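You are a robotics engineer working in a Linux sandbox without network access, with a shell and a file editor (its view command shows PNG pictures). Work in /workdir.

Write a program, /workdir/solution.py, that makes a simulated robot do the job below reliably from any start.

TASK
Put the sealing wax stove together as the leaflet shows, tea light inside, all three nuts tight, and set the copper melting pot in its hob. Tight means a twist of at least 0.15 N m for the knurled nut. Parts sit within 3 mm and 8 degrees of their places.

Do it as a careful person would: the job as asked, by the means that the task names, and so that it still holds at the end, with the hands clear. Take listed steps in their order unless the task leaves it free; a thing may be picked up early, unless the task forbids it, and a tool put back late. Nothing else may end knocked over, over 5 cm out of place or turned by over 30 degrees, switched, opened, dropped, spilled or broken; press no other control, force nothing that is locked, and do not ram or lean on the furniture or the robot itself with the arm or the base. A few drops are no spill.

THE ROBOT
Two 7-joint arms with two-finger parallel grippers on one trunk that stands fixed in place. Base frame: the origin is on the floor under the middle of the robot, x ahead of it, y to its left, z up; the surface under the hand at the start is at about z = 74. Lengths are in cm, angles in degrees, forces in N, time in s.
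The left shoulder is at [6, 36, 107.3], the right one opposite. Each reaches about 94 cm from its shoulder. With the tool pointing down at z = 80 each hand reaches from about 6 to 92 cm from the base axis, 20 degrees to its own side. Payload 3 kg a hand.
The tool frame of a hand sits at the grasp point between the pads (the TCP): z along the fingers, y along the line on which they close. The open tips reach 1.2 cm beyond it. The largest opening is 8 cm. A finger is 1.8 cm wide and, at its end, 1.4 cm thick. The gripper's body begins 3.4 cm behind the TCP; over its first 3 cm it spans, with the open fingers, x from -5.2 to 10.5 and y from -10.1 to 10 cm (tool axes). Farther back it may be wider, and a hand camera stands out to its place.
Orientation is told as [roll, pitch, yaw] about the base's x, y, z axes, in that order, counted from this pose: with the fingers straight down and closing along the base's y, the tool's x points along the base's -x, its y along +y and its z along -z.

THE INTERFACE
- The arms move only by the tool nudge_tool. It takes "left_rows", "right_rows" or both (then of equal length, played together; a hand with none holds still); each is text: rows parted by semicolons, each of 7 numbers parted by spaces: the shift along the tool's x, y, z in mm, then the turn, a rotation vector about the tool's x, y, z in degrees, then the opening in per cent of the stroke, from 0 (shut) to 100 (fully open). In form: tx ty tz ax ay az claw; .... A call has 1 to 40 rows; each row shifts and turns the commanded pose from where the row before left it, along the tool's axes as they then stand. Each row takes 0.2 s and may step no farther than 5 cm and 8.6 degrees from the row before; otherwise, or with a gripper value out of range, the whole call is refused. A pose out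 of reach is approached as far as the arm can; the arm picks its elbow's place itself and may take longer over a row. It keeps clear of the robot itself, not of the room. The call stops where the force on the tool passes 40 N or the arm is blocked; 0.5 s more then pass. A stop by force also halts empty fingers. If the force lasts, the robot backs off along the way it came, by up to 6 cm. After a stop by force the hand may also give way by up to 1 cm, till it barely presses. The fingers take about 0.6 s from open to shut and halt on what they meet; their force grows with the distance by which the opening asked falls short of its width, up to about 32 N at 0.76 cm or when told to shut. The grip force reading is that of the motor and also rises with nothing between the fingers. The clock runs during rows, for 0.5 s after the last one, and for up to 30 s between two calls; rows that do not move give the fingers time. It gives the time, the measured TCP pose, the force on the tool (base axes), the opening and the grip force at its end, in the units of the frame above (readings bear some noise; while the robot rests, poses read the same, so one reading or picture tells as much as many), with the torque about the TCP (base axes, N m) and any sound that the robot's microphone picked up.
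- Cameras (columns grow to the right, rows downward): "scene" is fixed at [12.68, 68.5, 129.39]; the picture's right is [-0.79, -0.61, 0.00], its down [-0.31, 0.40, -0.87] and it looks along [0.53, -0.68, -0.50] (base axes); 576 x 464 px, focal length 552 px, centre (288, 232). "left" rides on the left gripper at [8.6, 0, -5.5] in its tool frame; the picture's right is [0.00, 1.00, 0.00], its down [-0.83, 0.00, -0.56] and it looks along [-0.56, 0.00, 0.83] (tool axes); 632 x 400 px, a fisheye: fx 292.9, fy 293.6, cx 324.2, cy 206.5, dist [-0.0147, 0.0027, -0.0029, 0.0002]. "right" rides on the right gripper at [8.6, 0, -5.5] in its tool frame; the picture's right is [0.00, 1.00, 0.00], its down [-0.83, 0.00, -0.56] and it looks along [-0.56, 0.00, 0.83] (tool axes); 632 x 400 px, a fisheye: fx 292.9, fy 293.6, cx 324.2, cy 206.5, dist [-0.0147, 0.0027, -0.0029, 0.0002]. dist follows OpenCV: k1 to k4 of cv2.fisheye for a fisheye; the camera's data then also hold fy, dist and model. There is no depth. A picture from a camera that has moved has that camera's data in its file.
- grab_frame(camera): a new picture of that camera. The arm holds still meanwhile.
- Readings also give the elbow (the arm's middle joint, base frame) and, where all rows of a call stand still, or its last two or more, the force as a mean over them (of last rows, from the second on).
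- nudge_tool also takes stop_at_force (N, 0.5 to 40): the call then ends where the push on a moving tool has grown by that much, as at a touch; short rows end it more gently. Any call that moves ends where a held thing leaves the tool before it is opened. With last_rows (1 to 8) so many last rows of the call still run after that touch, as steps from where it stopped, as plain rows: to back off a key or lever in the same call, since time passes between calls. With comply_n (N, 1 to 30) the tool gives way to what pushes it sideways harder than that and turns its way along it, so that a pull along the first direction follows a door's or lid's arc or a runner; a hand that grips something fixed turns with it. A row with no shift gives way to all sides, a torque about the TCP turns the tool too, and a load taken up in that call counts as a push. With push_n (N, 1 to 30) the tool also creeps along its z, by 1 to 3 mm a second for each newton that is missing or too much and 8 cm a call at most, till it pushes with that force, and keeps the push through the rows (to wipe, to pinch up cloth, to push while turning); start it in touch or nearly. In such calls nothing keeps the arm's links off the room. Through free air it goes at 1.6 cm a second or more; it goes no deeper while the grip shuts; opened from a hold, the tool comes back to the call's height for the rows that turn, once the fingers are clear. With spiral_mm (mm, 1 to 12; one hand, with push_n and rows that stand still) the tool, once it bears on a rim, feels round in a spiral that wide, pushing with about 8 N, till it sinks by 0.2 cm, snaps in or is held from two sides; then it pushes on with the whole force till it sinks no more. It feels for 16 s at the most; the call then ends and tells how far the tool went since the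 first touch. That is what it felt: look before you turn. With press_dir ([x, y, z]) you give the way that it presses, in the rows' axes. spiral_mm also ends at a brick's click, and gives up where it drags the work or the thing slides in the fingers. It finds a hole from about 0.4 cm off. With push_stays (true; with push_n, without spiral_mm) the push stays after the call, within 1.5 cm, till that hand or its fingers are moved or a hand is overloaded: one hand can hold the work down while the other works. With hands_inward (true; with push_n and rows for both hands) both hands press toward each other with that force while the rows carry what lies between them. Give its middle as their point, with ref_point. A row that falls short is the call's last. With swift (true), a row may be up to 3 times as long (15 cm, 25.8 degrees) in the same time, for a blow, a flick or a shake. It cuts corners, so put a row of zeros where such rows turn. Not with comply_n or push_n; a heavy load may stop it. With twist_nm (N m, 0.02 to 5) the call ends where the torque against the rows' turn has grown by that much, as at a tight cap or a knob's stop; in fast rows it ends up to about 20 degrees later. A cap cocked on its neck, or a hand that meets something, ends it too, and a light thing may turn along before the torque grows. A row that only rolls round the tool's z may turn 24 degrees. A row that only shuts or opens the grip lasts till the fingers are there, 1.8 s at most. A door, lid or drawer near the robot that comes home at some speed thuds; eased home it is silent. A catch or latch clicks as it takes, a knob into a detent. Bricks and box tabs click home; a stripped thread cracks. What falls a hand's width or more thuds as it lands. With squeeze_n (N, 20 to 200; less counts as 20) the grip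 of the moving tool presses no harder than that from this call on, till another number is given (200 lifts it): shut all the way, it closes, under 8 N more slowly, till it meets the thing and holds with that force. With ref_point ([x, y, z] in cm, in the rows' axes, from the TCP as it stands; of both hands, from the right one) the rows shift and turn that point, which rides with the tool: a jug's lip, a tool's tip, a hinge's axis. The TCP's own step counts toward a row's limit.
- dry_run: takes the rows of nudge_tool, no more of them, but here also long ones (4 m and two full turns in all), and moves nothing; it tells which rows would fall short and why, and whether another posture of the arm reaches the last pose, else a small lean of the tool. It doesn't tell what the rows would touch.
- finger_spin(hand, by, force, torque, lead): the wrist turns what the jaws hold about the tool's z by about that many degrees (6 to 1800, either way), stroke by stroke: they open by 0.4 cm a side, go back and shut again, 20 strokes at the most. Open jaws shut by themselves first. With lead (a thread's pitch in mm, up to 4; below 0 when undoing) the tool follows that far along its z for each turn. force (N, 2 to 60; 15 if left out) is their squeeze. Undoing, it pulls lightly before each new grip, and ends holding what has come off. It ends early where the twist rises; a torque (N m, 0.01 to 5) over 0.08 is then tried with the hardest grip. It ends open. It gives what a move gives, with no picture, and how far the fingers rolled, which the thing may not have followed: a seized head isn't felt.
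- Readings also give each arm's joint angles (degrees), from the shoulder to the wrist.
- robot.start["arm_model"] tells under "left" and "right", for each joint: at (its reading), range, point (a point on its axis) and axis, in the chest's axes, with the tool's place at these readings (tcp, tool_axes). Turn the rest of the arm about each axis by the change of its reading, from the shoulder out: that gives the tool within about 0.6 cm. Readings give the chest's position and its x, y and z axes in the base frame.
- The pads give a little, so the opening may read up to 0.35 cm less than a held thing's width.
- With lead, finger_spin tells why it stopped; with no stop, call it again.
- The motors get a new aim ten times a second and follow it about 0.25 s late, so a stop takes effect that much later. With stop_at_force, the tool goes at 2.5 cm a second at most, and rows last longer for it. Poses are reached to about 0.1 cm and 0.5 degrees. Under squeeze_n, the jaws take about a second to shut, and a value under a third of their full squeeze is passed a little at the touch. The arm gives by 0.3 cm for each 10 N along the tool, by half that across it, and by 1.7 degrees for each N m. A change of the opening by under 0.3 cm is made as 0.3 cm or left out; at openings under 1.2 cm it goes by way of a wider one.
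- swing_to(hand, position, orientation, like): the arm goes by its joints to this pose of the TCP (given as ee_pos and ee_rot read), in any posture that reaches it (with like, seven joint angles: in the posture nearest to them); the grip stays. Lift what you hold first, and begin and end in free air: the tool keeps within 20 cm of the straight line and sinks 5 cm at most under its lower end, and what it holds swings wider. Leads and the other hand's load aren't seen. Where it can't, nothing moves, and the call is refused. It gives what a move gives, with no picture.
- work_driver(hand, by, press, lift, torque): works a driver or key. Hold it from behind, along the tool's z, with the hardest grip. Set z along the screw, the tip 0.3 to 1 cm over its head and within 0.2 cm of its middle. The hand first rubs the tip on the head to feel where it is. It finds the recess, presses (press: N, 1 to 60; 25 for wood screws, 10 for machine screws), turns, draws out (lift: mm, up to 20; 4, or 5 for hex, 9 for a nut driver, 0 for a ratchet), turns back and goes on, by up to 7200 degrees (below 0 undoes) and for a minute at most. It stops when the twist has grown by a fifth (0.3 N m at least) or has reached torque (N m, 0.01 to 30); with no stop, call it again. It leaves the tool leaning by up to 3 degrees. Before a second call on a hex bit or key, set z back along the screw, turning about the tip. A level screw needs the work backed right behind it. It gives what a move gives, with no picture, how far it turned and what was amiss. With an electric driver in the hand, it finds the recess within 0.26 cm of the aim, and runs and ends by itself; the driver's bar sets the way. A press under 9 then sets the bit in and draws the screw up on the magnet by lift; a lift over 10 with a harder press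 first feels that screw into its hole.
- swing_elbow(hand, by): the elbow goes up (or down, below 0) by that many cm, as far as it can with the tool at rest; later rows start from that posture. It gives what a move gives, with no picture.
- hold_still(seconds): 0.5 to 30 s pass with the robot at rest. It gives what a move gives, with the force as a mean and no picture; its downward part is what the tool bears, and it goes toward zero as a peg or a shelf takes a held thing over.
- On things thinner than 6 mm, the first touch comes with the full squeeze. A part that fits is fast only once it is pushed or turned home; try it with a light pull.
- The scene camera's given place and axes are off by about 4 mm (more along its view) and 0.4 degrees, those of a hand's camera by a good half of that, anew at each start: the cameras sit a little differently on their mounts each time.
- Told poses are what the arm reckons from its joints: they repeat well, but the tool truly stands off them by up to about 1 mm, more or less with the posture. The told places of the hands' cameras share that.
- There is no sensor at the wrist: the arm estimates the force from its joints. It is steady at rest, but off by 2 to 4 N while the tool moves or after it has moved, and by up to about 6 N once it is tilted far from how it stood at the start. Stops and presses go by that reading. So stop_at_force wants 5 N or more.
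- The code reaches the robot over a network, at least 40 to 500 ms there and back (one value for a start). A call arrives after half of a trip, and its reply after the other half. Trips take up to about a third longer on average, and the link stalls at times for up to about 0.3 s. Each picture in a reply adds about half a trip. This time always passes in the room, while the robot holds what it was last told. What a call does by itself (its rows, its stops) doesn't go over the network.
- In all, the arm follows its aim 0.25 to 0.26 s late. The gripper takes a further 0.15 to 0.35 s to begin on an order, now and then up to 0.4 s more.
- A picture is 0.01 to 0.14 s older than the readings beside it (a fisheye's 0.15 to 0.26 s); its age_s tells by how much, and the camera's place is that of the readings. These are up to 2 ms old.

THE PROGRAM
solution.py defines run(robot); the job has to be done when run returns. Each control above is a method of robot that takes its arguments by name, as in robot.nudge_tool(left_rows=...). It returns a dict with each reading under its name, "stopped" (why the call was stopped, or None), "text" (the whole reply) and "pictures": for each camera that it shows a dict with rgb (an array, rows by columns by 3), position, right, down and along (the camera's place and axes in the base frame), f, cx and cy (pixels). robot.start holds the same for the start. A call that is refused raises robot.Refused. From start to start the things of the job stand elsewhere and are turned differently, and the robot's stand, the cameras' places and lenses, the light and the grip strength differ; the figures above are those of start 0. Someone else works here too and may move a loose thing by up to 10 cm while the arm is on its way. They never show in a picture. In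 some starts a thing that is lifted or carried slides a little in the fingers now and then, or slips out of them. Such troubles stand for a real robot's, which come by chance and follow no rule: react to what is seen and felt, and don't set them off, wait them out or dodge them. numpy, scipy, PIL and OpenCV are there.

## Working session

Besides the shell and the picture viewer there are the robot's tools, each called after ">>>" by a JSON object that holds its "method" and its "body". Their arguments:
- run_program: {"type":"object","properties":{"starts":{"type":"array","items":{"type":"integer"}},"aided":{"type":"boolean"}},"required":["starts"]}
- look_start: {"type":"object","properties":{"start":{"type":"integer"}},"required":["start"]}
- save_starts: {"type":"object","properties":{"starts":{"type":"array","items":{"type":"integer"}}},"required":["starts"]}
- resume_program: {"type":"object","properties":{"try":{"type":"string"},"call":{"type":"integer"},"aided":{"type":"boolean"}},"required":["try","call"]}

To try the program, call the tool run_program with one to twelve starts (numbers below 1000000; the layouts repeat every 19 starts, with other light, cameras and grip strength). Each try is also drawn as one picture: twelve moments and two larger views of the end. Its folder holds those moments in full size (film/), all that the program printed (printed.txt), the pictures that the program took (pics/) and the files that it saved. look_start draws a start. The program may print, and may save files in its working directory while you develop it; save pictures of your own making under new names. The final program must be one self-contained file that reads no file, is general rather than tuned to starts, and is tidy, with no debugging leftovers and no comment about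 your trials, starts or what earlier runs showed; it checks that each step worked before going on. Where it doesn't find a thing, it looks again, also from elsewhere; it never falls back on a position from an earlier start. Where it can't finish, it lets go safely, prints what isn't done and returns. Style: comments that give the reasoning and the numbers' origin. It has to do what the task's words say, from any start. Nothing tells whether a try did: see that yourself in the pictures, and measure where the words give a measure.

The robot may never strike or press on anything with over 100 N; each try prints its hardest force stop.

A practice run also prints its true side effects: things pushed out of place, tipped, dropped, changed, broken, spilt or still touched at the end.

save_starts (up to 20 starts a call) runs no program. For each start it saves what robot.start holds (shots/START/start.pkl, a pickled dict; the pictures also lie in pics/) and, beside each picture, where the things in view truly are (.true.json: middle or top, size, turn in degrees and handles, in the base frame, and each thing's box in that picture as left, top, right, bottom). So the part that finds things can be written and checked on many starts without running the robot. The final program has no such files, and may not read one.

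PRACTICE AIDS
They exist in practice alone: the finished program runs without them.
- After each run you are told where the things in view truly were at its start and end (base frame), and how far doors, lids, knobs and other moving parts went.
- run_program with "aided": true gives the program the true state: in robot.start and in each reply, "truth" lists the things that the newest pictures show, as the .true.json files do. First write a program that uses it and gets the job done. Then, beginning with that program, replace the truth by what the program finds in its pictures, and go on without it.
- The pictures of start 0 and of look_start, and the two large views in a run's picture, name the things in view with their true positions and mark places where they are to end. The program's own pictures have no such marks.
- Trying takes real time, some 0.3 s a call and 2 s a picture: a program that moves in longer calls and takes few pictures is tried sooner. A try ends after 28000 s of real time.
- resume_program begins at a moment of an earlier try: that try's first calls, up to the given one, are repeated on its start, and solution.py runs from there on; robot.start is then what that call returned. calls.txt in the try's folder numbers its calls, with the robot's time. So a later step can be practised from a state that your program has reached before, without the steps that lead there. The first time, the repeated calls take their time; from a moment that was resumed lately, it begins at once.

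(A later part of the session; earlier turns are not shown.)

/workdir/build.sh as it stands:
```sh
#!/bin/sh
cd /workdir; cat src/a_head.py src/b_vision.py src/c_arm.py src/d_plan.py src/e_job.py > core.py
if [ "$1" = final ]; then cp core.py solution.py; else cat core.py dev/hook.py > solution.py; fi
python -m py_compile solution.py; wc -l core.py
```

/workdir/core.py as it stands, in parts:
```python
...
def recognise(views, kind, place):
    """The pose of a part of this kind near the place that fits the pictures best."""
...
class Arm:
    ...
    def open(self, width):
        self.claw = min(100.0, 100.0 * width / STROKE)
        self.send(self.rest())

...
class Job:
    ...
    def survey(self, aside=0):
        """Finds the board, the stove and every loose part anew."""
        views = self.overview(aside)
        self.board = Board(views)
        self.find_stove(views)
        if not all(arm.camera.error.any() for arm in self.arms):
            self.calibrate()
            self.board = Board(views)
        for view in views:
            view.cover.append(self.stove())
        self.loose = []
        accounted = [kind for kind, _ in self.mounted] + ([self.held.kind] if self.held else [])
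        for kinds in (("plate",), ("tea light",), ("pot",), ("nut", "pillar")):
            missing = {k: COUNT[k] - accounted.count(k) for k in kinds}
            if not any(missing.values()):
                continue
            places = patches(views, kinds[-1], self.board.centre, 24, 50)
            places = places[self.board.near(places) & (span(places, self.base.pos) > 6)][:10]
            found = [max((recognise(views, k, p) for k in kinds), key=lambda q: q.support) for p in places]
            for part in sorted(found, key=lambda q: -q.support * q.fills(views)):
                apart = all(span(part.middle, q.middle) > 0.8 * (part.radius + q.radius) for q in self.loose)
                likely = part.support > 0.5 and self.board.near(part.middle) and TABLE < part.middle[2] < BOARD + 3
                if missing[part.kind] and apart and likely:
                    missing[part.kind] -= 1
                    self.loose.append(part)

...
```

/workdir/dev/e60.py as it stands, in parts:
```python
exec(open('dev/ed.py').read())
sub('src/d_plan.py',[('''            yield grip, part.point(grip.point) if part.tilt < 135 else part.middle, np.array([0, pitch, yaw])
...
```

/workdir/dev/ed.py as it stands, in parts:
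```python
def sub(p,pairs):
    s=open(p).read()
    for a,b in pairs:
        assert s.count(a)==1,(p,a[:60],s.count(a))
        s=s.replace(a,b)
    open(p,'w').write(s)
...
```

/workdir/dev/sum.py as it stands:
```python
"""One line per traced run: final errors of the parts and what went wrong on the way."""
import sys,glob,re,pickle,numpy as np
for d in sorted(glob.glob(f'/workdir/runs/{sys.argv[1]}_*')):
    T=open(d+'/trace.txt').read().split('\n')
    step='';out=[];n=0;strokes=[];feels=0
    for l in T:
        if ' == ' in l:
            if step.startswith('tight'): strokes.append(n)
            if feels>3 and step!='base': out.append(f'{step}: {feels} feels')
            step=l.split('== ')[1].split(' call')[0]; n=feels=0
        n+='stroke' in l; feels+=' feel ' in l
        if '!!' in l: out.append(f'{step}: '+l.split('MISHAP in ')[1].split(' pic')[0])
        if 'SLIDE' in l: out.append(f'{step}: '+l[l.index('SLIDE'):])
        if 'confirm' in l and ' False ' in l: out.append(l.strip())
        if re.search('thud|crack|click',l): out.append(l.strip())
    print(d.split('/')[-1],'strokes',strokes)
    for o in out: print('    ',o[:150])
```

```bash
cd /workdir && cat > dev/e61.py <<'EOF'
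exec(open('dev/ed.py').read())
sub('src/e_job.py',[('''            found = [max((recognise(views, k, p) for k in kinds), key=lambda q: q.support) for p in places]
''','''            # A nut's outline fits a pillar's end nearly as well as the pillar's own, but not the other way round.
            found = [max((recognise(views, k, p) for k in kinds if missing[k]),
                         key=lambda q: q.support + 0.12 * (q.kind == "pillar")) for p in places]
''')])
EOF
python dev/e61.py && ./build.sh && awk 'length>120' core.py
```

```text
1546 core.py
```

>>> {"method": "run_program", "body": {"starts": [91,92,99,101,80,93], "aided": true}}

```text
start 91: the program ran to its end; ended at 1150 s after 777 calls; force stops 0; side effects: none; picture: runs/054_start91/film.png
truly, at the start (base frame, cm): stove base middle [72.8, 3.9, 79.0], turned 13.0 degrees; tea light middle [54.4, -20.1, 75.5], turned -90.0 degrees; brass pillar middle [54.2, 32.0, 77.2], turned 90.0 degrees; brass pillar middle [57.7, 2.8, 77.2], turned 126.0 degrees; brass pillar middle [71.9, 14.4, 77.2], turned -143.0 degrees; hob plate middle [62.5, 18.6, 76.5], turned -89.0 degrees; copper melting pot middle [61.4, -25.6, 76.2], turned -162.0 degrees; knurled nut middle [71.7, -9.2, 75.6], turned 164.0 degrees; knurled nut middle [78.5, -16.2, 75.6], turned -41.0 degrees; knurled nut middle [77.5, -26.0, 75.6], turned -28.0 degrees; stove work board middle [68.9, 0.8, 75.1], turned -89.0 degrees
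truly, at the end (base frame, cm): stove base middle [61.3, -8.1, 79.0], turned 8.0 degrees; tea light middle [61.2, -8.1, 77.4], turned -67.0 degrees; brass pillar middle [65.5, -9.8, 79.4], turned 58.0 degrees; brass pillar middle [57.7, -10.9, 79.4], turned 107.0 degrees; brass pillar middle [60.6, -3.6, 79.4], turned -163.0 degrees; hob plate middle [61.3, -8.1, 81.9], turned -111.0 degrees; copper melting pot middle [61.3, -8.1, 82.5], turned 173.0 degrees; knurled nut middle [60.6, -3.6, 82.8], turned -12.0 degrees; knurled nut middle [65.6, -9.8, 82.8], turned -49.0 degrees; knurled nut middle [57.7, -11.0, 82.8], turned -37.0 degrees
pillar 3: the part slipped out of the fingers
The stove is built.
min right elbow y -41.4 at call 64; swings 21

start 92: the program ran to its end; ended at 1515 s after 811 calls; force stops 0; side effects: none; picture: runs/054_start92/film.png
truly, at the start (base frame, cm): stove base middle [58.3, -0.4, 79.0], turned -151.0 degrees; tea light middle [69.3, -28.5, 75.7], turned 178.0 degrees; brass pillar middle [75.7, 9.3, 77.2], turned -153.0 degrees; brass pillar middle [51.4, 25.1, 76.3], turned -132.0 degrees; brass pillar middle [79.6, 6.7, 77.2], turned 139.0 degrees; hob plate middle [63.0, 17.0, 76.5], turned -90.0 degrees; copper melting pot middle [77.7, -26.4, 76.2], turned 121.0 degrees; knurled nut middle [75.4, -7.6, 75.6], turned -18.0 degrees; knurled nut middle [70.8, -34.8, 75.6], turned -41.0 degrees; knurled nut middle [65.2, -19.6, 75.6], turned -74.0 degrees; stove work board middle [69.0, -1.0, 75.1], turned -90.0 degrees
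truly, at the end (base frame, cm): stove base middle [61.6, -0.7, 79.0], turned -154.0 degrees; tea light middle [61.5, -0.7, 77.4], turned -175.0 degrees; brass pillar middle [64.2, 3.1, 79.4], turned -171.0 degrees; brass pillar middle [63.6, -4.8, 79.4], turned -145.0 degrees; brass pillar middle [57.0, -0.4, 79.4], turned 125.0 degrees; hob plate middle [61.6, -0.8, 81.9], turned -153.0 degrees; copper melting pot middle [61.6, -0.8, 82.5], turned 162.0 degrees; knurled nut middle [63.6, -4.9, 82.8], turned -31.0 degrees; knurled nut middle [64.1, 3.1, 82.8], turned -42.0 degrees; knurled nut middle [57.0, -0.4, 82.8], turned -87.0 degrees
melting pot: the part slipped out of the fingers
The stove is built.
min right elbow y -37.6 at call 657; swings 27

start 99: the program ran to its end; ended at 1192 s after 796 calls; force stops 0; side effects: none; picture: runs/054_start99/film.png
truly, at the start (base frame, cm): stove base middle [67.8, -5.6, 79.0], turned 38.0 degrees; tea light middle [75.2, -37.5, 75.7], turned -121.0 degrees; brass pillar middle [66.4, 28.7, 77.2], turned -155.0 degrees; brass pillar middle [78.8, 11.0, 77.2], turned -93.0 degrees; brass pillar middle [60.4, 26.5, 77.2], turned 101.0 degrees; hob plate middle [63.0, 12.0, 76.5], turned -90.0 degrees; copper melting pot middle [62.6, -41.0, 76.2], turned -63.0 degrees; knurled nut middle [79.5, -19.4, 75.6], turned -92.0 degrees; knurled nut middle [53.8, -36.3, 75.1], turned 14.0 degrees; knurled nut middle [62.1, -26.7, 75.6], turned -3.0 degrees; stove work board middle [69.0, -6.0, 75.1], turned -90.0 degrees
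truly, at the end (base frame, cm): stove base middle [61.3, -5.6, 79.0], turned 34.0 degrees; tea light middle [61.3, -5.6, 77.4], turned -56.0 degrees; brass pillar middle [65.9, -5.4, 79.4], turned 169.0 degrees; brass pillar middle [59.3, -9.8, 79.4], turned -125.0 degrees; brass pillar middle [58.8, -1.8, 79.4], turned 68.0 degrees; hob plate middle [61.3, -5.7, 81.9], turned -86.0 degrees; copper melting pot middle [61.2, -5.6, 82.5], turned -63.0 degrees; knurled nut middle [58.8, -1.8, 82.8], turned -106.0 degrees; knurled nut middle [59.3, -9.8, 82.8], turned -2.0 degrees; knurled nut middle [65.9, -5.3, 82.8], turned -16.0 degrees; stove work board middle [69.1, -6.0, 75.1], turned -90.0 degrees
The stove is built.
min right elbow y -38.2 at call 71; swings 21

start 101: the program ran to its end; ended at 1183 s after 710 calls; force stops 0; side effects: none; picture: runs/054_start101/film.png
truly, at the start (base frame, cm): stove base middle [63.5, 8.4, 79.0], turned -92.0 degrees; tea light middle [68.0, -23.9, 75.7], turned -24.0 degrees; brass pillar middle [79.9, 24.1, 77.2], turned -164.0 degrees; brass pillar middle [75.2, 5.0, 77.2], turned -119.0 degrees; brass pillar middle [51.6, 5.4, 76.3], turned -150.0 degrees; hob plate middle [65.0, 26.3, 76.5], turned -92.0 degrees; copper melting pot middle [75.2, -16.5, 76.2], turned -13.0 degrees; knurled nut middle [67.2, -6.5, 75.6], turned 39.0 degrees; knurled nut middle [55.3, -17.5, 75.6], turned 52.0 degrees; knurled nut middle [58.2, -27.3, 75.6], turned 62.0 degrees; stove work board middle [70.3, 8.1, 75.1], turned -92.0 degrees
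truly, at the end (base frame, cm): stove base middle [63.6, 8.3, 79.0], turned -95.0 degrees; tea light middle [63.7, 8.3, 77.4], turned -15.0 degrees; brass pillar middle [61.0, 4.4, 79.4], turned 177.0 degrees; brass pillar middle [61.7, 12.4, 79.4], turned -100.0 degrees; brass pillar middle [68.3, 7.8, 79.4], turned -168.0 degrees; hob plate middle [63.7, 8.2, 81.9], turned -95.0 degrees; copper melting pot middle [63.7, 8.2, 82.5], turned 27.0 degrees; knurled nut middle [61.7, 12.4, 82.8], turned -7.0 degrees; knurled nut middle [68.2, 7.9, 82.8], turned 34.0 degrees; knurled nut middle [61.0, 4.5, 82.8], turned 45.0 degrees; stove work board middle [70.4, 8.0, 75.1], turned -92.0 degrees
tea light: the tea light has been moved
The stove is built.
min right elbow y -37.5 at call 61; swings 13

start 80: the program ran to its end; ended at 1319 s after 775 calls; force stops 0; side effects: none; picture: runs/054_start80/film.png
truly, at the start (base frame, cm): stove base middle [67.8, -5.6, 79.0], turned 38.0 degrees; tea light middle [75.2, -37.5, 75.7], turned -121.0 degrees; brass pillar middle [66.4, 28.7, 77.2], turned -155.0 degrees; brass pillar middle [78.8, 11.0, 77.2], turned -93.0 degrees; brass pillar middle [60.4, 26.5, 77.2], turned 101.0 degrees; hob plate middle [63.0, 12.0, 76.5], turned -90.0 degrees; copper melting pot middle [62.6, -41.0, 76.2], turned -63.0 degrees; knurled nut middle [79.5, -19.4, 75.6], turned -92.0 degrees; knurled nut middle [53.8, -36.3, 75.1], turned 14.0 degrees; knurled nut middle [62.1, -26.7, 75.6], turned -3.0 degrees; stove work board middle [69.0, -6.0, 75.1], turned -90.0 degrees
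truly, at the end (base frame, cm): stove base middle [61.4, -5.9, 79.0], turned 33.0 degrees; tea light middle [61.4, -5.9, 77.4], turned -58.0 degrees; brass pillar middle [66.0, -5.7, 79.4], turned 167.0 degrees; brass pillar middle [59.3, -10.0, 79.4], turned -128.0 degrees; brass pillar middle [59.0, -2.0, 79.4], turned 70.0 degrees; hob plate middle [61.4, -5.9, 81.9], turned -88.0 degrees; copper melting pot middle [61.3, -5.9, 82.5], turned -60.0 degrees; knurled nut middle [59.0, -2.0, 82.8], turned -114.0 degrees; knurled nut middle [59.3, -10.0, 82.8], turned -71.0 degrees; knurled nut middle [66.0, -5.7, 82.8], turned -27.0 degrees; stove work board middle [69.1, -6.0, 75.1], turned -90.0 degrees
nut 3: the part slipped out of the fingers
The stove is built.
min right elbow y -41.6 at call 68; swings 25

start 93: the program ran to its end; ended at 1360 s after 759 calls; force stops 0; side effects: none; picture: runs/054_start93/film.png
truly, at the start (base frame, cm): stove base middle [79.1, 9.6, 79.0], turned 176.0 degrees; tea light middle [57.4, -34.8, 75.7], turned -136.0 degrees; brass pillar middle [51.0, 21.8, 76.3], turned 70.0 degrees; brass pillar middle [66.6, -0.2, 77.2], turned 51.0 degrees; brass pillar middle [74.1, 25.8, 77.2], turned -64.0 degrees; hob plate middle [63.0, 12.0, 76.5], turned -90.0 degrees; copper melting pot middle [74.5, -35.7, 76.2], turned -78.0 degrees; knurled nut middle [69.2, -11.1, 75.6], turned 97.0 degrees; knurled nut middle [62.6, -23.9, 75.6], turned 77.0 degrees; knurled nut middle [57.8, -40.3, 75.6], turned -85.0 degrees; stove work board middle [69.0, -6.0, 75.1], turned -90.0 degrees
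truly, at the end (base frame, cm): stove base middle [61.4, -11.0, 79.0], turned 173.0 degrees; tea light middle [61.4, -10.9, 77.4], turned 141.0 degrees; brass pillar middle [60.8, -15.5, 79.4], turned 37.0 degrees; brass pillar middle [65.6, -9.2, 79.4], turned 36.0 degrees; brass pillar middle [57.7, -8.2, 79.4], turned -97.0 degrees; hob plate middle [61.4, -10.9, 81.9], turned -67.0 degrees; copper melting pot middle [61.4, -10.9, 82.5], turned -55.0 degrees; knurled nut middle [65.7, -9.2, 82.8], turned 72.0 degrees; knurled nut middle [57.8, -8.2, 82.8], turned 21.0 degrees; knurled nut middle [60.9, -15.5, 82.8], turned -95.0 degrees; stove work board middle [69.0, -6.0, 75.1], turned -90.0 degrees
The stove is built.
min right elbow y -38.6 at call 167; swings 20
```

```bash
cd /workdir; python dev/sum.py 054; cp -r src src_v7; grep -n -A40 "slipped" runs/054_start91/trace.txt | cut -c1-200 | head -60
```

```text
054_start101 strokes [12, 12, 17]
     tea light: pick the tea light has been moved
054_start80 strokes [14, 10, 10]
     nut 3: send the part slipped out of the fingers
054_start91 strokes [11, 10, 18]
     pillar 3: send the part slipped out of the fingers
054_start92 strokes [18, 17, 16]
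     tea light: SLIDE [-0.05  0.01  0.43] err [0.13 0.03 0.14] tilt 0/1
     melting pot: send the part slipped out of the fingers
054_start93 strokes [17, 14, 11]
     pillar 3: SLIDE [ 0.02 -0.01  0.82] err [ 0.   -0.04  0.04] tilt 0/0
054_start99 strokes [21, 10, 15]
80: 334.2 !! MISHAP in send the part slipped out of the fingers pic 60 call 220 [(array([56.98, 30.58, 80.94]), array([-0.1,  0.3, -0.4]), 0.0), (array([ 56.05, -35.94, 102.  ]), array([0. , 0. , 0.1]
81- 345.8 survey pla(62,19|0.87) pot(61,-26|0.85) nut(72,-9|0.91) nut(78,-16|0.88) nut(77,-26|0.83) pil(54,32|0.84)
82- 361.5  examine left pillar [54.23 32.14 74.9 ] err [0.13 0.04 0.  ] tilt 0/0
83- 361.5  pick pillar [54.23 32.14 78.7 ] [0 0 0]
84- 371.3  picked, hover support 0.94
85- 380.8  watch pic 68 op 1.40  err [ 0.1  -0.07 -0.01] tilt 0/0
86- 380.8  locate 0.92 err [ 0.07 -0.03  0.05] tilt 0/0 dyaw -0.6
87- 383.0   #249 STOP row 27 (left hand): fo 
88- 389.0   feel True left 0.21 [0.9 0.  0.7] [-0.02  0.11 -0.04]
89- 389.0  watch pic 69 op 1.40  err [ 0.06 -0.09 -0.04] tilt 0/0
90- 389.0  lowered True [65.81 -9.33 80.91] [  0.2   0.  -30.3] high -0.04
91- 397.9  inspect left 0.87 [61.36 -8.02] 104 err [ 0.06 -0.02  0.05] tilt 0/0 dyaw 0.0
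92- 397.9  confirm ('pillar', 2) True 0.82 [-0.03  0.08  0.05]
93- 397.9 == hob plate call 256
94- 404.0  examine left plate [62.56 18.57 76.29] err [ 0.06 -0.03 -0.01] tilt 0/0 dyaw 0.3
95- 404.0  pick plate [64.32 21.78 76.79] [  0.     0.   -28.71]
96- 415.3  picked, hover support 0.89
97- 420.4  watch pic 75 op 4.35  err [ 0.02 -0.02 -0.04] tilt 0/0 dyaw -0.1
98- 420.4  locate 0.89 err [ 0.1  -0.03  0.05] tilt 0/0 dyaw -0.5
99- 423.5   #275 STOP row 12 (left hand): fo 
100- 426.8   feel True left 0.25 [0.5 1.2 1.1] [0.05 0.05 0.03]
101- 426.8  watch pic 76 op 4.35  err [ 0.03 -0.07 -0.  ] tilt 0/0 dyaw -0.6
102- 426.8  lowered True [64.1  -5.56 82.26] [ -0.2  -0.3 -46.4] high -0.00
103- 435.2  inspect left 0.74 [61.44 -8.05] 103 err [ 0.14 -0.05  0.05] tilt 0/0 dyaw -1.1
104- 435.2  confirm ('plate', 0) True 0.73 [ 0.08 -0.04  0.06]
105- 435.2 == nut 1 call 282
106- 445.0  examine right nut [71.65 -9.07 74.9 ] err [-0.05  0.13  0.  ] tilt 0/0
107- 445.0  pick nut [71.84 -9.07 76.48] [  0 -16 180]
108- 448.1   elbow right [32.52, -28.59, 124.91]
109- 460.6  picked, hover support 0.87
110- 472.9  watch pic 82 op 2.38  err [0.03 0.06 0.13] tilt 0/2
111- 472.9  locate 0.67 err [0.06 0.07 0.05] tilt 0/0 dyaw -0.3
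112- 476.1   #307 STOP row 9 (right hand): fo 
113- 478.6   feel True left 0.41 [1.9 0.7 0.4] [-0.26  0.05  0.17]
114- 478.6  watch pic 83 op 2.38  err [-0.01  0.12  0.16] tilt 0/0
115- 478.6   #309 STOP row 3 (right hand): fo 
116- 480.3   feel True left 0.41 [1.7 1.3 0. ] [-0.25  0.02  0.17]
117- 480.3  watch pic 84 op 2.38  err [-0.    0.12  0.16] tilt 0/0
118- 480.3  lowered True [59.94 -3.53 84.48] [  0.2 -15.8  30.1] high 0.16
119- 488.9  inspect right 0.75 [61.3  -7.89] 104 err [-0.    0.11  0.05] tilt 0/0 dyaw 0.3
120- 488.9  confirm ('nut', 0) True 0.79 [-0.12  0.02  0.11]
```

```bash
cd /workdir && ./build.sh final && cmp solution.py core.py && cp core.py dev/final_055.py && python -m pyflakes solution.py 2>&1 | head; grep -n "truth\|open(\"\|pickle" solution.py
```

```text
1546 core.py
python3.13: No module named pyflakes
```

>>> {"method": "run_program", "body": {"starts": [103,104,105,106,107,108,109,110,111,112,113,114], "aided": false}}

```text
start 103: the program ran to its end; ended at 1366 s after 717 calls; force stops 0; side effects: none; picture: runs/055_start103/film.png
truly, at the start (base frame, cm): stove base middle [76.2, -6.7, 79.0], turned 19.0 degrees; tea light middle [75.7, -30.8, 75.7], turned -28.0 degrees; brass pillar middle [53.1, 16.8, 76.3], turned -115.0 degrees; brass pillar middle [60.3, 32.8, 77.2], turned 0.0 degrees; brass pillar middle [58.8, 28.5, 77.2], turned 73.0 degrees; hob plate middle [63.0, 17.0, 76.5], turned -90.0 degrees; copper melting pot middle [56.0, -24.1, 76.2], turned 83.0 degrees; knurled nut middle [74.5, 4.7, 75.6], turned 111.0 degrees; knurled nut middle [62.2, -17.6, 75.6], turned 143.0 degrees; knurled nut middle [75.3, -23.1, 75.6], turned 12.0 degrees; stove work board middle [69.0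, -1.0, 75.1], turned -90.0 degrees
truly, at the end (base frame, cm): stove base middle [61.3, -0.9, 79.0], turned 16.0 degrees; tea light middle [61.4, -0.9, 77.4], turned 2.0 degrees; brass pillar middle [65.7, -2.0, 79.4], turned -135.0 degrees; brass pillar middle [60.0, 3.4, 79.4], turned -60.0 degrees; brass pillar middle [58.1, -4.2, 79.4], turned 39.0 degrees; hob plate middle [61.4, -0.9, 81.9], turned -104.0 degrees; copper melting pot middle [61.3, -0.9, 82.5], turned 114.0 degrees; knurled nut middle [60.0, 3.5, 82.8], turned 173.0 degrees; knurled nut middle [65.8, -2.1, 82.8], turned 101.0 degrees; knurled nut middle [58.1, -4.2, 82.8], turned 0.0 degrees
tea light: the fingers did not close on the tea light
The stove is built.

start 104: the program ran to its end; ended at 1204 s after 649 calls; force stops 0; side effects: none; picture: runs/055_start104/film.png
truly, at the start (base frame, cm): stove base middle [79.3, 2.7, 79.0], turned 99.0 degrees; tea light middle [60.2, -19.5, 75.7], turned 159.0 degrees; brass pillar middle [56.3, 15.4, 76.3], turned 22.0 degrees; brass pillar middle [64.5, 7.9, 77.2], turned -157.0 degrees; brass pillar middle [83.5, 17.9, 77.2], turned 92.0 degrees; hob plate middle [69.6, 25.4, 76.5], turned -92.0 degrees; copper melting pot middle [73.1, -28.7, 76.2], turned -121.0 degrees; knurled nut middle [76.9, 15.2, 75.6], turned 26.0 degrees; knurled nut middle [64.3, -25.1, 75.6], turned 108.0 degrees; knurled nut middle [67.3, -14.1, 75.6], turned -126.0 degrees; stove work board middle [75.0, 7.2, 75.1], turned -92.0 degrees
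truly, at the end (base frame, cm): stove base middle [67.4, -1.3, 79.0], turned 90.0 degrees; tea light middle [67.5, -1.2, 77.4], turned 146.0 degrees; brass pillar middle [69.7, -5.2, 79.4], turned -2.0 degrees; brass pillar middle [62.8, -1.4, 79.4], turned -106.0 degrees; brass pillar middle [69.7, 2.7, 79.4], turned 70.0 degrees; hob plate middle [67.4, -1.3, 81.9], turned -149.0 degrees; copper melting pot middle [67.4, -1.2, 82.5], turned -121.0 degrees; knurled nut middle [69.7, 2.7, 82.8], turned -32.0 degrees; knurled nut middle [69.7, -5.2, 82.8], turned 79.0 degrees; knurled nut middle [62.8, -1.3, 82.8], turned 147.0 degrees; stove work board middle [75.0, 7.2, 75.1], turned -92.0 degrees
The stove is built.

start 105: the program ran to its end; ended at 1134 s after 715 calls; force stops 0; side effects: none; picture: runs/055_start105/film.png
truly, at the start (base frame, cm): stove base middle [56.4, -13.2, 79.0], turned -120.0 degrees; tea light middle [65.4, -42.0, 75.7], turned 45.0 degrees; brass pillar middle [71.2, 17.0, 77.2], turned -76.0 degrees; brass pillar middle [56.5, 20.8, 77.2], turned 70.0 degrees; brass pillar middle [62.9, 20.1, 77.2], turned 63.0 degrees; hob plate middle [61.6, 3.7, 76.5], turned -88.0 degrees; copper melting pot middle [59.1, -47.9, 76.2], turned 169.0 degrees; knurled nut middle [72.2, -5.4, 75.6], turned -138.0 degrees; knurled nut middle [56.8, -39.0, 75.6], turned -49.0 degrees; knurled nut middle [68.7, -49.4, 75.6], turned 25.0 degrees; stove work board middle [68.3, -14.0, 75.1], turned -88.0 degrees
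truly, at the end (base frame, cm): stove base middle [60.9, -14.2, 79.0], turned -128.0 degrees; tea light middle [60.9, -14.2, 77.4], turned 67.0 degrees; brass pillar middle [56.7, -15.9, 79.4], turned -119.0 degrees; brass pillar middle [64.5, -17.0, 79.4], turned 32.0 degrees; brass pillar middle [61.5, -9.6, 79.4], turned 23.0 degrees; hob plate middle [60.9, -14.2, 81.9], turned -128.0 degrees; copper melting pot middle [61.0, -14.2, 82.5], turned 147.0 degrees; knurled nut middle [56.6, -15.9, 82.8], turned 17.0 degrees; knurled nut middle [64.5, -17.0, 82.8], turned -74.0 degrees; knurled nut middle [61.5, -9.6, 82.8], turned 28.0 degrees; stove work board middle [68.4, -14.0, 75.1], turned -88.0 degrees; blue tape gun middle [71.3, 60.7, 76.9], turned 5.0 degrees
The stove is built.

start 106: the program ran to its end; ended at 1239 s after 740 calls; force stops 0; side effects: none; picture: runs/055_start106/film.png
truly, at the start (base frame, cm): stove base middle [73.4, -3.3, 79.0], turned -85.0 degrees; tea light middle [76.6, -22.3, 75.7], turned -101.0 degrees; brass pillar middle [63.2, -7.9, 77.2], turned 25.0 degrees; brass pillar middle [72.8, 6.9, 77.2], turned 10.0 degrees; brass pillar middle [52.6, 24.1, 76.3], turned -29.0 degrees; hob plate middle [63.7, 12.5, 76.5], turned -90.0 degrees; copper melting pot middle [62.0, -28.6, 76.2], turned 103.0 degrees; knurled nut middle [71.4, -17.1, 75.6], turned -81.0 degrees; knurled nut middle [75.9, -33.4, 75.6], turned 51.0 degrees; knurled nut middle [69.4, -40.6, 75.6], turned 18.0 degrees; stove work board middle [69.6, -5.5, 75.1], turned -90.0 degrees
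truly, at the end (base frame, cm): stove base middle [61.9, -5.2, 79.0], turned -86.0 degrees; tea light middle [61.8, -5.2, 77.4], turned -54.0 degrees; brass pillar middle [59.4, -1.3, 79.4], turned 64.0 degrees; brass pillar middle [66.4, -4.9, 79.4], turned 4.0 degrees; brass pillar middle [59.8, -9.3, 79.4], turned -68.0 degrees; hob plate middle [61.9, -5.2, 81.9], turned -87.0 degrees; copper melting pot middle [61.9, -5.2, 82.5], turned 91.0 degrees; knurled nut middle [59.4, -1.4, 82.8], turned -61.0 degrees; knurled nut middle [59.8, -9.3, 82.8], turned 53.0 degrees; knurled nut middle [66.5, -4.9, 82.8], turned 20.0 degrees; stove work board middle [69.6, -5.5, 75.1], turned -90.0 degrees
hob plate: the part slipped out of the fingers
The stove is built.

start 107: the program ran to its end; ended at 1523 s after 788 calls; force stops 0; side effects: none; picture: runs/055_start107/film.png
truly, at the start (base frame, cm): stove base middle [78.4, -0.5, 79.0], turned 5.0 degrees; tea light middle [67.5, -30.1, 75.7], turned 149.0 degrees; brass pillar middle [73.0, 33.3, 77.2], turned -171.0 degrees; brass pillar middle [69.1, -1.7, 77.2], turned -94.0 degrees; brass pillar middle [78.0, 19.9, 77.2], turned 119.0 degrees; hob plate middle [68.8, 20.4, 76.5], turned -90.0 degrees; copper melting pot middle [77.9, -32.4, 76.2], turned -2.0 degrees; knurled nut middle [81.3, 12.1, 75.6], turned -90.0 degrees; knurled nut middle [59.5, -24.3, 75.1], turned -106.0 degrees; knurled nut middle [59.5, -16.1, 75.1], turned 52.0 degrees; stove work board middle [74.8, 2.4, 75.1], turned -90.0 degrees
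truly, at the end (base frame, cm): stove base middle [67.1, -0.6, 79.0], turned 1.0 degrees; tea light middle [67.2, -0.6, 77.4], turned -180.0 degrees; brass pillar middle [63.2, -3.1, 79.4], turned 170.0 degrees; brass pillar middle [67.0, 3.9, 79.4], turned -102.0 degrees; brass pillar middle [71.2, -2.8, 79.4], turned 101.0 degrees; hob plate middle [67.2, -0.7, 81.9], turned -119.0 degrees; copper melting pot middle [67.1, -0.6, 82.5], turned 29.0 degrees; knurled nut middle [67.0, 4.0, 82.8], turned -134.0 degrees; knurled nut middle [63.2, -3.0, 82.8], turned -124.0 degrees; knurled nut middle [71.2, -2.8, 82.8], turned 15.0 degrees
The stove is built.

start 108: the program ran to its end; ended at 1395 s after 733 calls; force stops 0; side effects: none; picture: runs/055_start108/film.png
truly, at the start (base frame, cm): stove base middle [60.1, -0.9, 79.0], turned -30.0 degrees; tea light middle [59.0, -29.5, 75.7], turned -137.0 degrees; brass pillar middle [76.9, 18.3, 77.2], turned -31.0 degrees; brass pillar middle [71.8, 26.8, 77.2], turned 29.0 degrees; brass pillar middle [58.4, 33.4, 77.2], turned 3.0 degrees; hob plate middle [62.8, 20.0, 76.5], turned -89.0 degrees; copper melting pot middle [74.6, -30.1, 76.2], turned -49.0 degrees; knurled nut middle [72.7, -9.0, 75.6], turned 53.0 degrees; knurled nut middle [73.1, -17.1, 75.6], turned 12.0 degrees; knurled nut middle [67.5, -29.9, 75.6], turned -99.0 degrees; stove work board middle [69.1, 2.1, 75.1], turned -89.0 degrees
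truly, at the end (base frame, cm): stove base middle [61.6, 0.0, 79.0], turned -31.0 degrees; tea light middle [61.6, 0.0, 77.4], turned -138.0 degrees; brass pillar middle [57.1, 0.0, 79.4], turned -54.0 degrees; brass pillar middle [64.0, 3.8, 79.4], turned 13.0 degrees; brass pillar middle [63.9, -4.0, 79.4], turned -27.0 degrees; hob plate middle [61.7, 0.0, 81.9], turned -151.0 degrees; copper melting pot middle [61.7, 0.0, 82.5], turned 11.0 degrees; knurled nut middle [57.0, 0.0, 82.8], turned -44.0 degrees; knurled nut middle [63.9, -4.1, 82.8], turned 5.0 degrees; knurled nut middle [64.0, 3.9, 82.8], turned -93.0 degrees
nut 1: the part slipped out of the fingers
The stove is built.

start 109: the program ran to its end; ended at 1301 s after 756 calls; force stops 0; side effects: none; picture: runs/055_start109/film.png
truly, at the start (base frame, cm): stove base middle [71.7, -11.8, 79.0], turned 84.0 degrees; tea light middle [55.2, -30.8, 75.7], turned 90.0 degrees; brass pillar middle [65.9, 23.7, 77.2], turned -120.0 degrees; brass pillar middle [74.5, 25.9, 77.2], turned 105.0 degrees; brass pillar middle [63.1, 0.2, 77.2], turned 112.0 degrees; hob plate middle [62.5, 9.3, 76.5], turned -89.0 degrees; copper melting pot middle [72.2, -38.7, 76.2], turned 160.0 degrees; knurled nut middle [78.4, 0.2, 75.6], turned -72.0 degrees; knurled nut middle [57.3, -43.5, 75.6], turned 32.0 degrees; knurled nut middle [69.7, -44.0, 75.6], turned -175.0 degrees; stove work board middle [68.9, -8.6, 75.1], turned -89.0 degrees
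truly, at the end (base frame, cm): stove base middle [61.5, -12.4, 79.0], turned 73.0 degrees; tea light middle [61.5, -12.4, 77.4], turned 75.0 degrees; brass pillar middle [64.8, -9.3, 79.4], turned -167.0 degrees; brass pillar middle [62.5, -16.8, 79.4], turned 64.0 degrees; brass pillar middle [57.0, -11.1, 79.4], turned 116.0 degrees; hob plate middle [61.4, -12.4, 81.9], turned -167.0 degrees; copper melting pot middle [61.5, -12.4, 82.5], turned -152.0 degrees; knurled nut middle [57.0, -11.1, 82.8], turned -119.0 degrees; knurled nut middle [62.5, -16.9, 82.8], turned 29.0 degrees; knurled nut middle [64.8, -9.2, 82.8], turned 150.0 degrees; stove work board middle [69.0, -8.6, 75.1], turned -89.0 degrees; blue tape gun middle [71.3, 65.7, 76.9], turned 5.0 degrees
The stove is built.

start 110: the program ran to its end; ended at 1550 s after 873 calls; force stops 1, the hardest at 40 N; side effects: none; picture: runs/055_start110/film.png
truly, at the start (base frame, cm): stove base middle [72.8, 3.8, 79.0], turned 13.0 degrees; tea light middle [54.4, -20.1, 75.5], turned -90.0 degrees; brass pillar middle [54.2, 32.0, 77.2], turned 90.0 degrees; brass pillar middle [57.7, 2.8, 77.2], turned 126.0 degrees; brass pillar middle [71.9, 14.3, 77.2], turned -143.0 degrees; hob plate middle [62.5, 18.6, 76.5], turned -89.0 degrees; copper melting pot middle [61.3, -25.6, 76.2], turned -162.0 degrees; knurled nut middle [71.7, -9.2, 75.6], turned 164.0 degrees; knurled nut middle [78.5, -16.2, 75.6], turned -41.0 degrees; knurled nut middle [77.5, -26.1, 75.6], turned -28.0 degrees; stove work board middle [68.9, 0.8, 75.1], turned -89.0 degrees
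truly, at the end (base frame, cm): stove base middle [61.4, -8.5, 79.0], turned 10.0 degrees; tea light middle [61.4, -8.5, 77.4], turned -65.0 degrees; brass pillar middle [65.7, -10.1, 79.4], turned 55.0 degrees; brass pillar middle [57.9, -11.4, 79.4], turned 107.0 degrees; brass pillar middle [60.7, -4.0, 79.4], turned -161.0 degrees; hob plate middle [61.5, -8.5, 81.9], turned -111.0 degrees; copper melting pot middle [61.5, -8.5, 82.5], turned -168.0 degrees; knurled nut middle [60.7, -4.0, 82.8], turned -15.0 degrees; knurled nut middle [65.8, -10.1, 82.8], turned -52.0 degrees; knurled nut middle [57.9, -11.4, 82.8], turned -41.0 degrees
tightening nut 3: the hand met something while it turned the nut
The stove is built.

start 111: the program ran to its end; ended at 1174 s after 737 calls; force stops 0; side effects: none; picture: runs/055_start111/film.png
truly, at the start (base frame, cm): stove base middle [58.3, -0.4, 79.0], turned -151.0 degrees; tea light middle [69.3, -28.5, 75.7], turned 178.0 degrees; brass pillar middle [75.7, 9.3, 77.2], turned -153.0 degrees; brass pillar middle [51.4, 25.1, 76.3], turned -132.0 degrees; brass pillar middle [79.6, 6.7, 77.2], turned 139.0 degrees; hob plate middle [63.0, 17.0, 76.5], turned -90.0 degrees; copper melting pot middle [77.7, -26.4, 76.2], turned 121.0 degrees; knurled nut middle [75.4, -7.6, 75.6], turned -18.0 degrees; knurled nut middle [70.8, -34.8, 75.6], turned -41.0 degrees; knurled nut middle [65.2, -19.6, 75.6], turned -74.0 degrees; stove work board middle [69.0, -1.0, 75.1], turned -90.0 degrees
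truly, at the end (base frame, cm): stove base middle [61.5, -1.2, 79.0], turned -155.0 degrees; tea light middle [61.5, -1.1, 77.4], turned -172.0 degrees; brass pillar middle [64.1, 2.7, 79.4], turned -173.0 degrees; brass pillar middle [63.5, -5.2, 79.4], turned -148.0 degrees; brass pillar middle [56.9, -0.7, 79.4], turned 124.0 degrees; hob plate middle [61.5, -1.1, 81.9], turned -155.0 degrees; copper melting pot middle [61.5, -1.1, 82.5], turned 160.0 degrees; knurled nut middle [63.5, -5.3, 82.8], turned -35.0 degrees; knurled nut middle [64.1, 2.6, 82.8], turned -46.0 degrees; knurled nut middle [56.9, -0.8, 82.8], turned -106.0 degrees
nut 2: the part slipped out of the fingers
nut 2: the nut has been moved
The stove is built.

start 112: the program ran to its end; ended at 1173 s after 700 calls; force stops 0; side effects: none; picture: runs/055_start112/film.png
truly, at the start (base frame, cm): stove base middle [79.1, 9.6, 79.0], turned 176.0 degrees; tea light middle [57.4, -34.8, 75.7], turned -136.0 degrees; brass pillar middle [51.0, 21.8, 76.3], turned 70.0 degrees; brass pillar middle [66.6, -0.2, 77.2], turned 51.0 degrees; brass pillar middle [74.1, 25.8, 77.2], turned -64.0 degrees; hob plate middle [63.0, 12.0, 76.5], turned -90.0 degrees; copper melting pot middle [74.5, -35.7, 76.2], turned -78.0 degrees; knurled nut middle [69.2, -11.1, 75.6], turned 97.0 degrees; knurled nut middle [62.6, -23.9, 75.6], turned 77.0 degrees; knurled nut middle [57.8, -40.3, 75.6], turned -85.0 degrees; stove work board middle [69.0, -6.0, 75.1], turned -90.0 degrees
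truly, at the end (base frame, cm): stove base middle [61.5, -10.8, 79.0], turned 172.0 degrees; tea light middle [61.5, -10.7, 77.4], turned 140.0 degrees; brass pillar middle [60.8, -15.3, 79.4], turned 34.0 degrees; brass pillar middle [65.8, -9.1, 79.4], turned 123.0 degrees; brass pillar middle [57.9, -8.0, 79.4], turned -97.0 degrees; hob plate middle [61.5, -10.8, 81.9], turned -68.0 degrees; copper melting pot middle [61.4, -10.8, 82.5], turned 4.0 degrees; knurled nut middle [65.8, -9.1, 82.8], turned -48.0 degrees; knurled nut middle [57.9, -7.9, 82.8], turned 11.0 degrees; knurled nut middle [60.8, -15.3, 82.8], turned -102.0 degrees; stove work board middle [69.0, -5.9, 75.1], turned -90.0 degrees
The stove is built.

start 113: the program ran to its end; ended at 1274 s after 782 calls; force stops 0; side effects: none; picture: runs/055_start113/film.png
truly, at the start (base frame, cm): stove base middle [76.0, -9.6, 79.0], turned -164.0 degrees; tea light middle [75.4, -36.0, 75.7], turned 102.0 degrees; brass pillar middle [51.3, 17.9, 76.3], turned -53.0 degrees; brass pillar middle [80.1, 6.9, 77.2], turned 95.0 degrees; brass pillar middle [67.3, 26.3, 77.2], turned 110.0 degrees; hob plate middle [63.1, 10.0, 76.5], turned -90.0 degrees; copper melting pot middle [62.2, -24.4, 76.2], turned 58.0 degrees; knurled nut middle [53.5, 3.1, 74.9], turned 14.0 degrees; knurled nut middle [73.7, -28.6, 75.6], turned -36.0 degrees; knurled nut middle [56.2, -34.3, 75.6], turned -172.0 degrees; stove work board middle [69.2, -8.0, 75.1], turned -90.0 degrees; stove leaflet middle [96.6, 6.8, 87.3], turned -88.0 degrees
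truly, at the end (base frame, cm): stove base middle [61.8, -8.1, 79.0], turned -166.0 degrees; tea light middle [61.8, -8.1, 77.4], turned 86.0 degrees; brass pillar middle [62.9, -12.5, 79.4], turned -84.0 degrees; brass pillar middle [57.4, -6.8, 79.4], turned 66.0 degrees; brass pillar middle [65.1, -4.9, 79.4], turned 87.0 degrees; hob plate middle [61.8, -8.1, 81.9], turned -46.0 degrees; copper melting pot middle [61.7, -8.1, 82.5], turned 58.0 degrees; knurled nut middle [65.1, -4.9, 82.8], turned -48.0 degrees; knurled nut middle [57.3, -6.8, 82.8], turned -51.0 degrees; knurled nut middle [62.9, -12.5, 82.8], turned -170.0 degrees; stove work board middle [69.3, -7.9, 75.1], turned -90.0 degrees
nut 1: the part slipped out of the fingers
nut 2: the fingers did not close on the nut
The stove is built.

start 114: the program ran to its end; ended at 1409 s after 705 calls; force stops 0; side effects: none; picture: runs/055_start114/film.png
truly, at the start (base frame, cm): stove base middle [72.6, 2.4, 79.0], turned 97.0 degrees; tea light middle [55.0, -32.3, 75.5], turned -132.0 degrees; brass pillar middle [76.3, 22.8, 77.2], turned -6.0 degrees; brass pillar middle [61.6, 5.4, 77.2], turned 179.0 degrees; brass pillar middle [57.6, 37.5, 77.2], turned -109.0 degrees; hob plate middle [63.1, 19.1, 76.5], turned -89.0 degrees; copper melting pot middle [59.7, -17.8, 76.2], turned -150.0 degrees; knurled nut middle [67.6, -10.2, 75.6], turned -79.0 degrees; knurled nut middle [61.0, -30.1, 75.6], turned -116.0 degrees; knurled nut middle [75.3, -28.0, 75.6], turned -55.0 degrees; folding board middle [75.0, 15.0, 67.8], turned -90.0 degrees; stove work board middle [69.5, 1.2, 75.1], turned -89.0 degrees; stove leaflet middle [101.7, 12.7, 87.3], turned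 -86.0 degrees
truly, at the end (base frame, cm): stove base middle [70.8, 0.7, 79.0], turned 94.0 degrees; tea light middle [70.8, 0.7, 77.4], turned 139.0 degrees; brass pillar middle [72.8, 4.8, 79.4], turned -23.0 degrees; brass pillar middle [66.2, 0.4, 79.4], turned 165.0 degrees; brass pillar middle [73.3, -3.0, 79.4], turned -144.0 degrees; hob plate middle [70.8, 0.7, 81.9], turned -146.0 degrees; copper melting pot middle [70.8, 0.7, 82.5], turned -161.0 degrees; knurled nut middle [72.8, 4.9, 82.8], turned -159.0 degrees; knurled nut middle [73.3, -3.1, 82.8], turned -121.0 degrees; knurled nut middle [66.2, 0.4, 82.8], turned -57.0 degrees; folding board middle [75.0, 15.0, 67.8], turned -90.0 degrees
The stove is built.
```

```bash
cd /workdir; ls runs/055_start110 runs/055_start110/pics | head -20; ls runs/055_start110/pics | wc -l; awk '{print $1,$2,$4}' runs/055_start110/calls.txt | sed -n 560,873p | awk '$3!="nudge_tool"{printf "%s %s %s | ", $1,$2,$3}'; grep -n "hold \|== tight\|stroke" runs/054_start91/trace.txt | tail -50 | cut -c1-170
```

```text
runs/055_start110:
calls.txt
film
film.png
pics
printed.txt
solution.py

runs/055_start110/pics:
000_left.json
000_left.png
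000_right.json
000_right.png
000_scene.json
000_scene.png
002_left.json
002_left.png
004_right.json
004_right.png
008_right.json
256
593 1088.4 grab_frame | 595 1092.2 grab_frame | 669 1214.8 grab_frame | 671 1218.7 grab_frame | 732 1322.0 grab_frame | 734 1324.9 grab_frame | 737 1329.0 grab_frame | 739 1331.9 grab_frame | 742 1340.8 grab_frame | 744 1344.7 grab_frame | 848 1504.0 grab_frame | 851 1509.1 grab_frame | 853 1511.6 grab_frame | 860 1525.9 grab_frame | 865 1535.2 grab_frame | 869 1541.5 grab_frame | 871 1545.2 grab_frame | 173: 766.2   stroke 247 twist 0.04 [0.4 0.  1.1] 
174: 774.2   stroke 247 twist -0.03 [-0.4 -0.2 -0.7] nut [ 0.16 -0.13 -0.78] rel 41 base 11
177: 780.4 == tightening nut 1 call 483
178: 780.4  hold left [ 57.42 -11.53  84.98] [  0. -62.  70.] -151.0 -71.0
180: 793.0  hold left [ 57.52 -11.78  84.98] [  0. -62.  70.] -151.0 -71.0
182: 824.4   stroke 80 twist -0.03 [0.3 0.3 0.6] nut [ 0.11  0.11 -0.83] rel 1 base 11
183: 830.1   stroke 80 twist 0.01 [ 0.2 -0.1  0.5] nut [ 0.12  0.08 -0.83] rel 275 base 11
184: 835.8   stroke 80 twist 0.03 [-0.3 -1.4  0.6] nut [ 0.15  0.2  -0.89] rel 194 base 11
185: 841.3   stroke 80 twist -0.01 [-0.5 -0.4  0.1] nut [ 0.18  0.1  -0.91] rel 114 base 11
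186: 846.9   stroke 80 twist -0.01 [0.2 0.1 0.2] nut [ 0.15  0.1  -0.93] rel 34 base 11
187: 852.1   stroke 80 twist 0.13 [-0.4 -0.7 -0.1] nut [ 0.24  0.17 -0.93] rel 341 base 9
188: 857.5   stroke 80 twist 0.11 [-0.9 -0.8  0. ] nut [ 0.22  0.19 -0.92] rel 341 base 9
189: 861.6   stroke 3 twist 0.18 [-0.3  0.   0.3] nut [ 0.    0.31 -0.92] rel 341 base 10
190: 864.8   stroke 3 twist 0.19 [-0.2 -0.5 -0.1] nut [ 0.07  0.31 -0.93] rel 340 base 10
191: 868.8   stroke 3 twist 0.20 [-1.3 -0.6  1. ] nut [ 0.08  0.27 -0.86] rel 340 base 11
192: 873.9   stroke 80 twist 0.11 [-1.4 -0.2 -0.2] nut [ 0.26  0.17 -0.89] rel 340 base 9
193: 892.3 == tightening nut 2 call 566
194: 892.3  hold right [60.47 -3.03 84.86] [  0. -62. 260.] 41.0 121.0
196: 898.9  hold right [60.79 -2.84 84.86] [  0. -62. 250.] 31.0 111.0
198: 929.1   stroke 80 twist 0.01 [-0.1 -0.7 -0.5] nut [-0.03 -0.05 -0.78] rel 349 base 9
199: 934.1   stroke 80 twist -0.01 [-0.7  0.7 -1.1] nut [-0.06 -0.05 -0.83] rel 269 base 9
200: 939.3   stroke 80 twist 0.04 [-0.5  0.8  0.5] nut [-0.05 -0.05 -0.83] rel 188 base 9
201: 944.3   stroke 80 twist -0.07 [-0.7  0.5 -0.7] nut [-0.06 -0.03 -0.88] rel 108 base 9
202: 949.4   stroke 80 twist -0.02 [ 0.2  0.4 -0.3] nut [-0.02 -0.02 -0.9 ] rel 29 base 9
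203: 954.4   stroke 80 twist 0.18 [-0.5  0.1 -0.2] nut [-0.03 -0.03 -0.88] rel 315 base 9
204: 959.5   stroke 80 twist 0.09 [ 0.9  0.4 -0.1] nut [ 0.01 -0.01 -0.83] rel 314 base 9
205: 963.5   stroke 3 twist 0.23 [0.3 1.  0. ] nut [-0.01 -0.04 -0.92] rel 314 base 9
206: 967.5   stroke 3 twist 0.22 [-0.7  0.4 -0.5] nut [ 0.01 -0.02 -0.89] rel 315 base 8
207: 972.5   stroke 80 twist 0.20 [-2.   1.6  0.5] nut [-0.06 -0.04 -0.93] rel 315 base 8
208: 986.8 == tightening nut 3 call 639
209: 986.8  hold right [60.46 -2.81 84.86] [  0. -62. 280.] 69.0 129.0
211: 993.1  hold right [60.53 -2.86 84.86] [  0. -62. 280.] 69.0 129.0
213:1022.7   stroke 60 twist -0.12 [ 0.3 -0.4 -0.3] nut [-0.04 -0.04 -0.8 ] rel 343 base 8
214:1027.3   stroke 60 twist 0.01 [-0.1  0.2  0.9] nut [-0.01 -0.02 -0.77] rel 283 base 8
215:1032.0   stroke 60 twist -0.02 [-0.6  0.9  0.4] nut [-0.01 -0.05 -0.77] rel 224 base 8
216:1036.8   stroke 60 twist -0.03 [ 0.3  0.9 -0.4] nut [-0.01 -0.05 -0.86] rel 163 base 8
217:1041.8   stroke 60 twist -0.07 [-0.4 -0.1  0.4] nut [-0.01 -0.04 -0.89] rel 103 base 8
218:1046.5   stroke 60 twist 0.01 [-1.   0.1  0.2] nut [ 0.    0.01 -0.89] rel 43 base 8
219:1051.4   stroke 60 twist -0.05 [ 0.1 -0.1  0.3] nut [ 0.02 -0.05 -0.87] rel 343 base 8
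220:1056.5   stroke 60 twist -0.03 [-0.4 -0.7 -0.1] nut [ 0.01 -0.02 -0.85] rel 303 base 8
221:1061.3   stroke 60 twist 0.03 [-0.6  1.1 -0.3] nut [-0.03 -0.06 -0.88] rel 303 base 8
222:1065.2   stroke 3 twist 0.09 [0.1 0.1 0.5] nut [ 0.02 -0.07 -0.87] rel 303 base 8
223:1068.4   stroke 3 twist 0.13 [ 0.6 -0.3  0.1] nut [ 0.   -0.06 -0.83] rel 303 base 8
224:1071.8   stroke 3 twist 0.06 [ 0.5  0.  -0.1] nut [ 0.06 -0.03 -0.87] rel 303 base 8
225:1075.0   stroke 3 twist 0.06 [-0.7  0.  -0.4] nut [ 0.06 -0.02 -0.9 ] rel 303 base 8
226:1078.2   stroke 3 twist -0.01 [ 1.2 -0.3 -1.1] nut [ 0.06 -0.06 -0.85] rel 303 base 8
227:1081.5   stroke 3 twist 0.08 [0.4 0.  0.2] nut [ 0.06 -0.06 -0.88] rel 303 base 8
228:1084.5   stroke 3 twist 0.22 [-0.3  1.1 -0.4] nut [-0.04 -0.04 -0.92] rel 303 base 8
229:1088.3   stroke 3 twist 0.21 [0.1 0.4 0.3] nut [ 0.05 -0.05 -0.87] rel 303 base 8
230:1092.8   stroke 60 twist 0.02 [ 0.3  0.  -0.5] nut [ 0.04 -0.06 -0.88] rel 303 base 8
```

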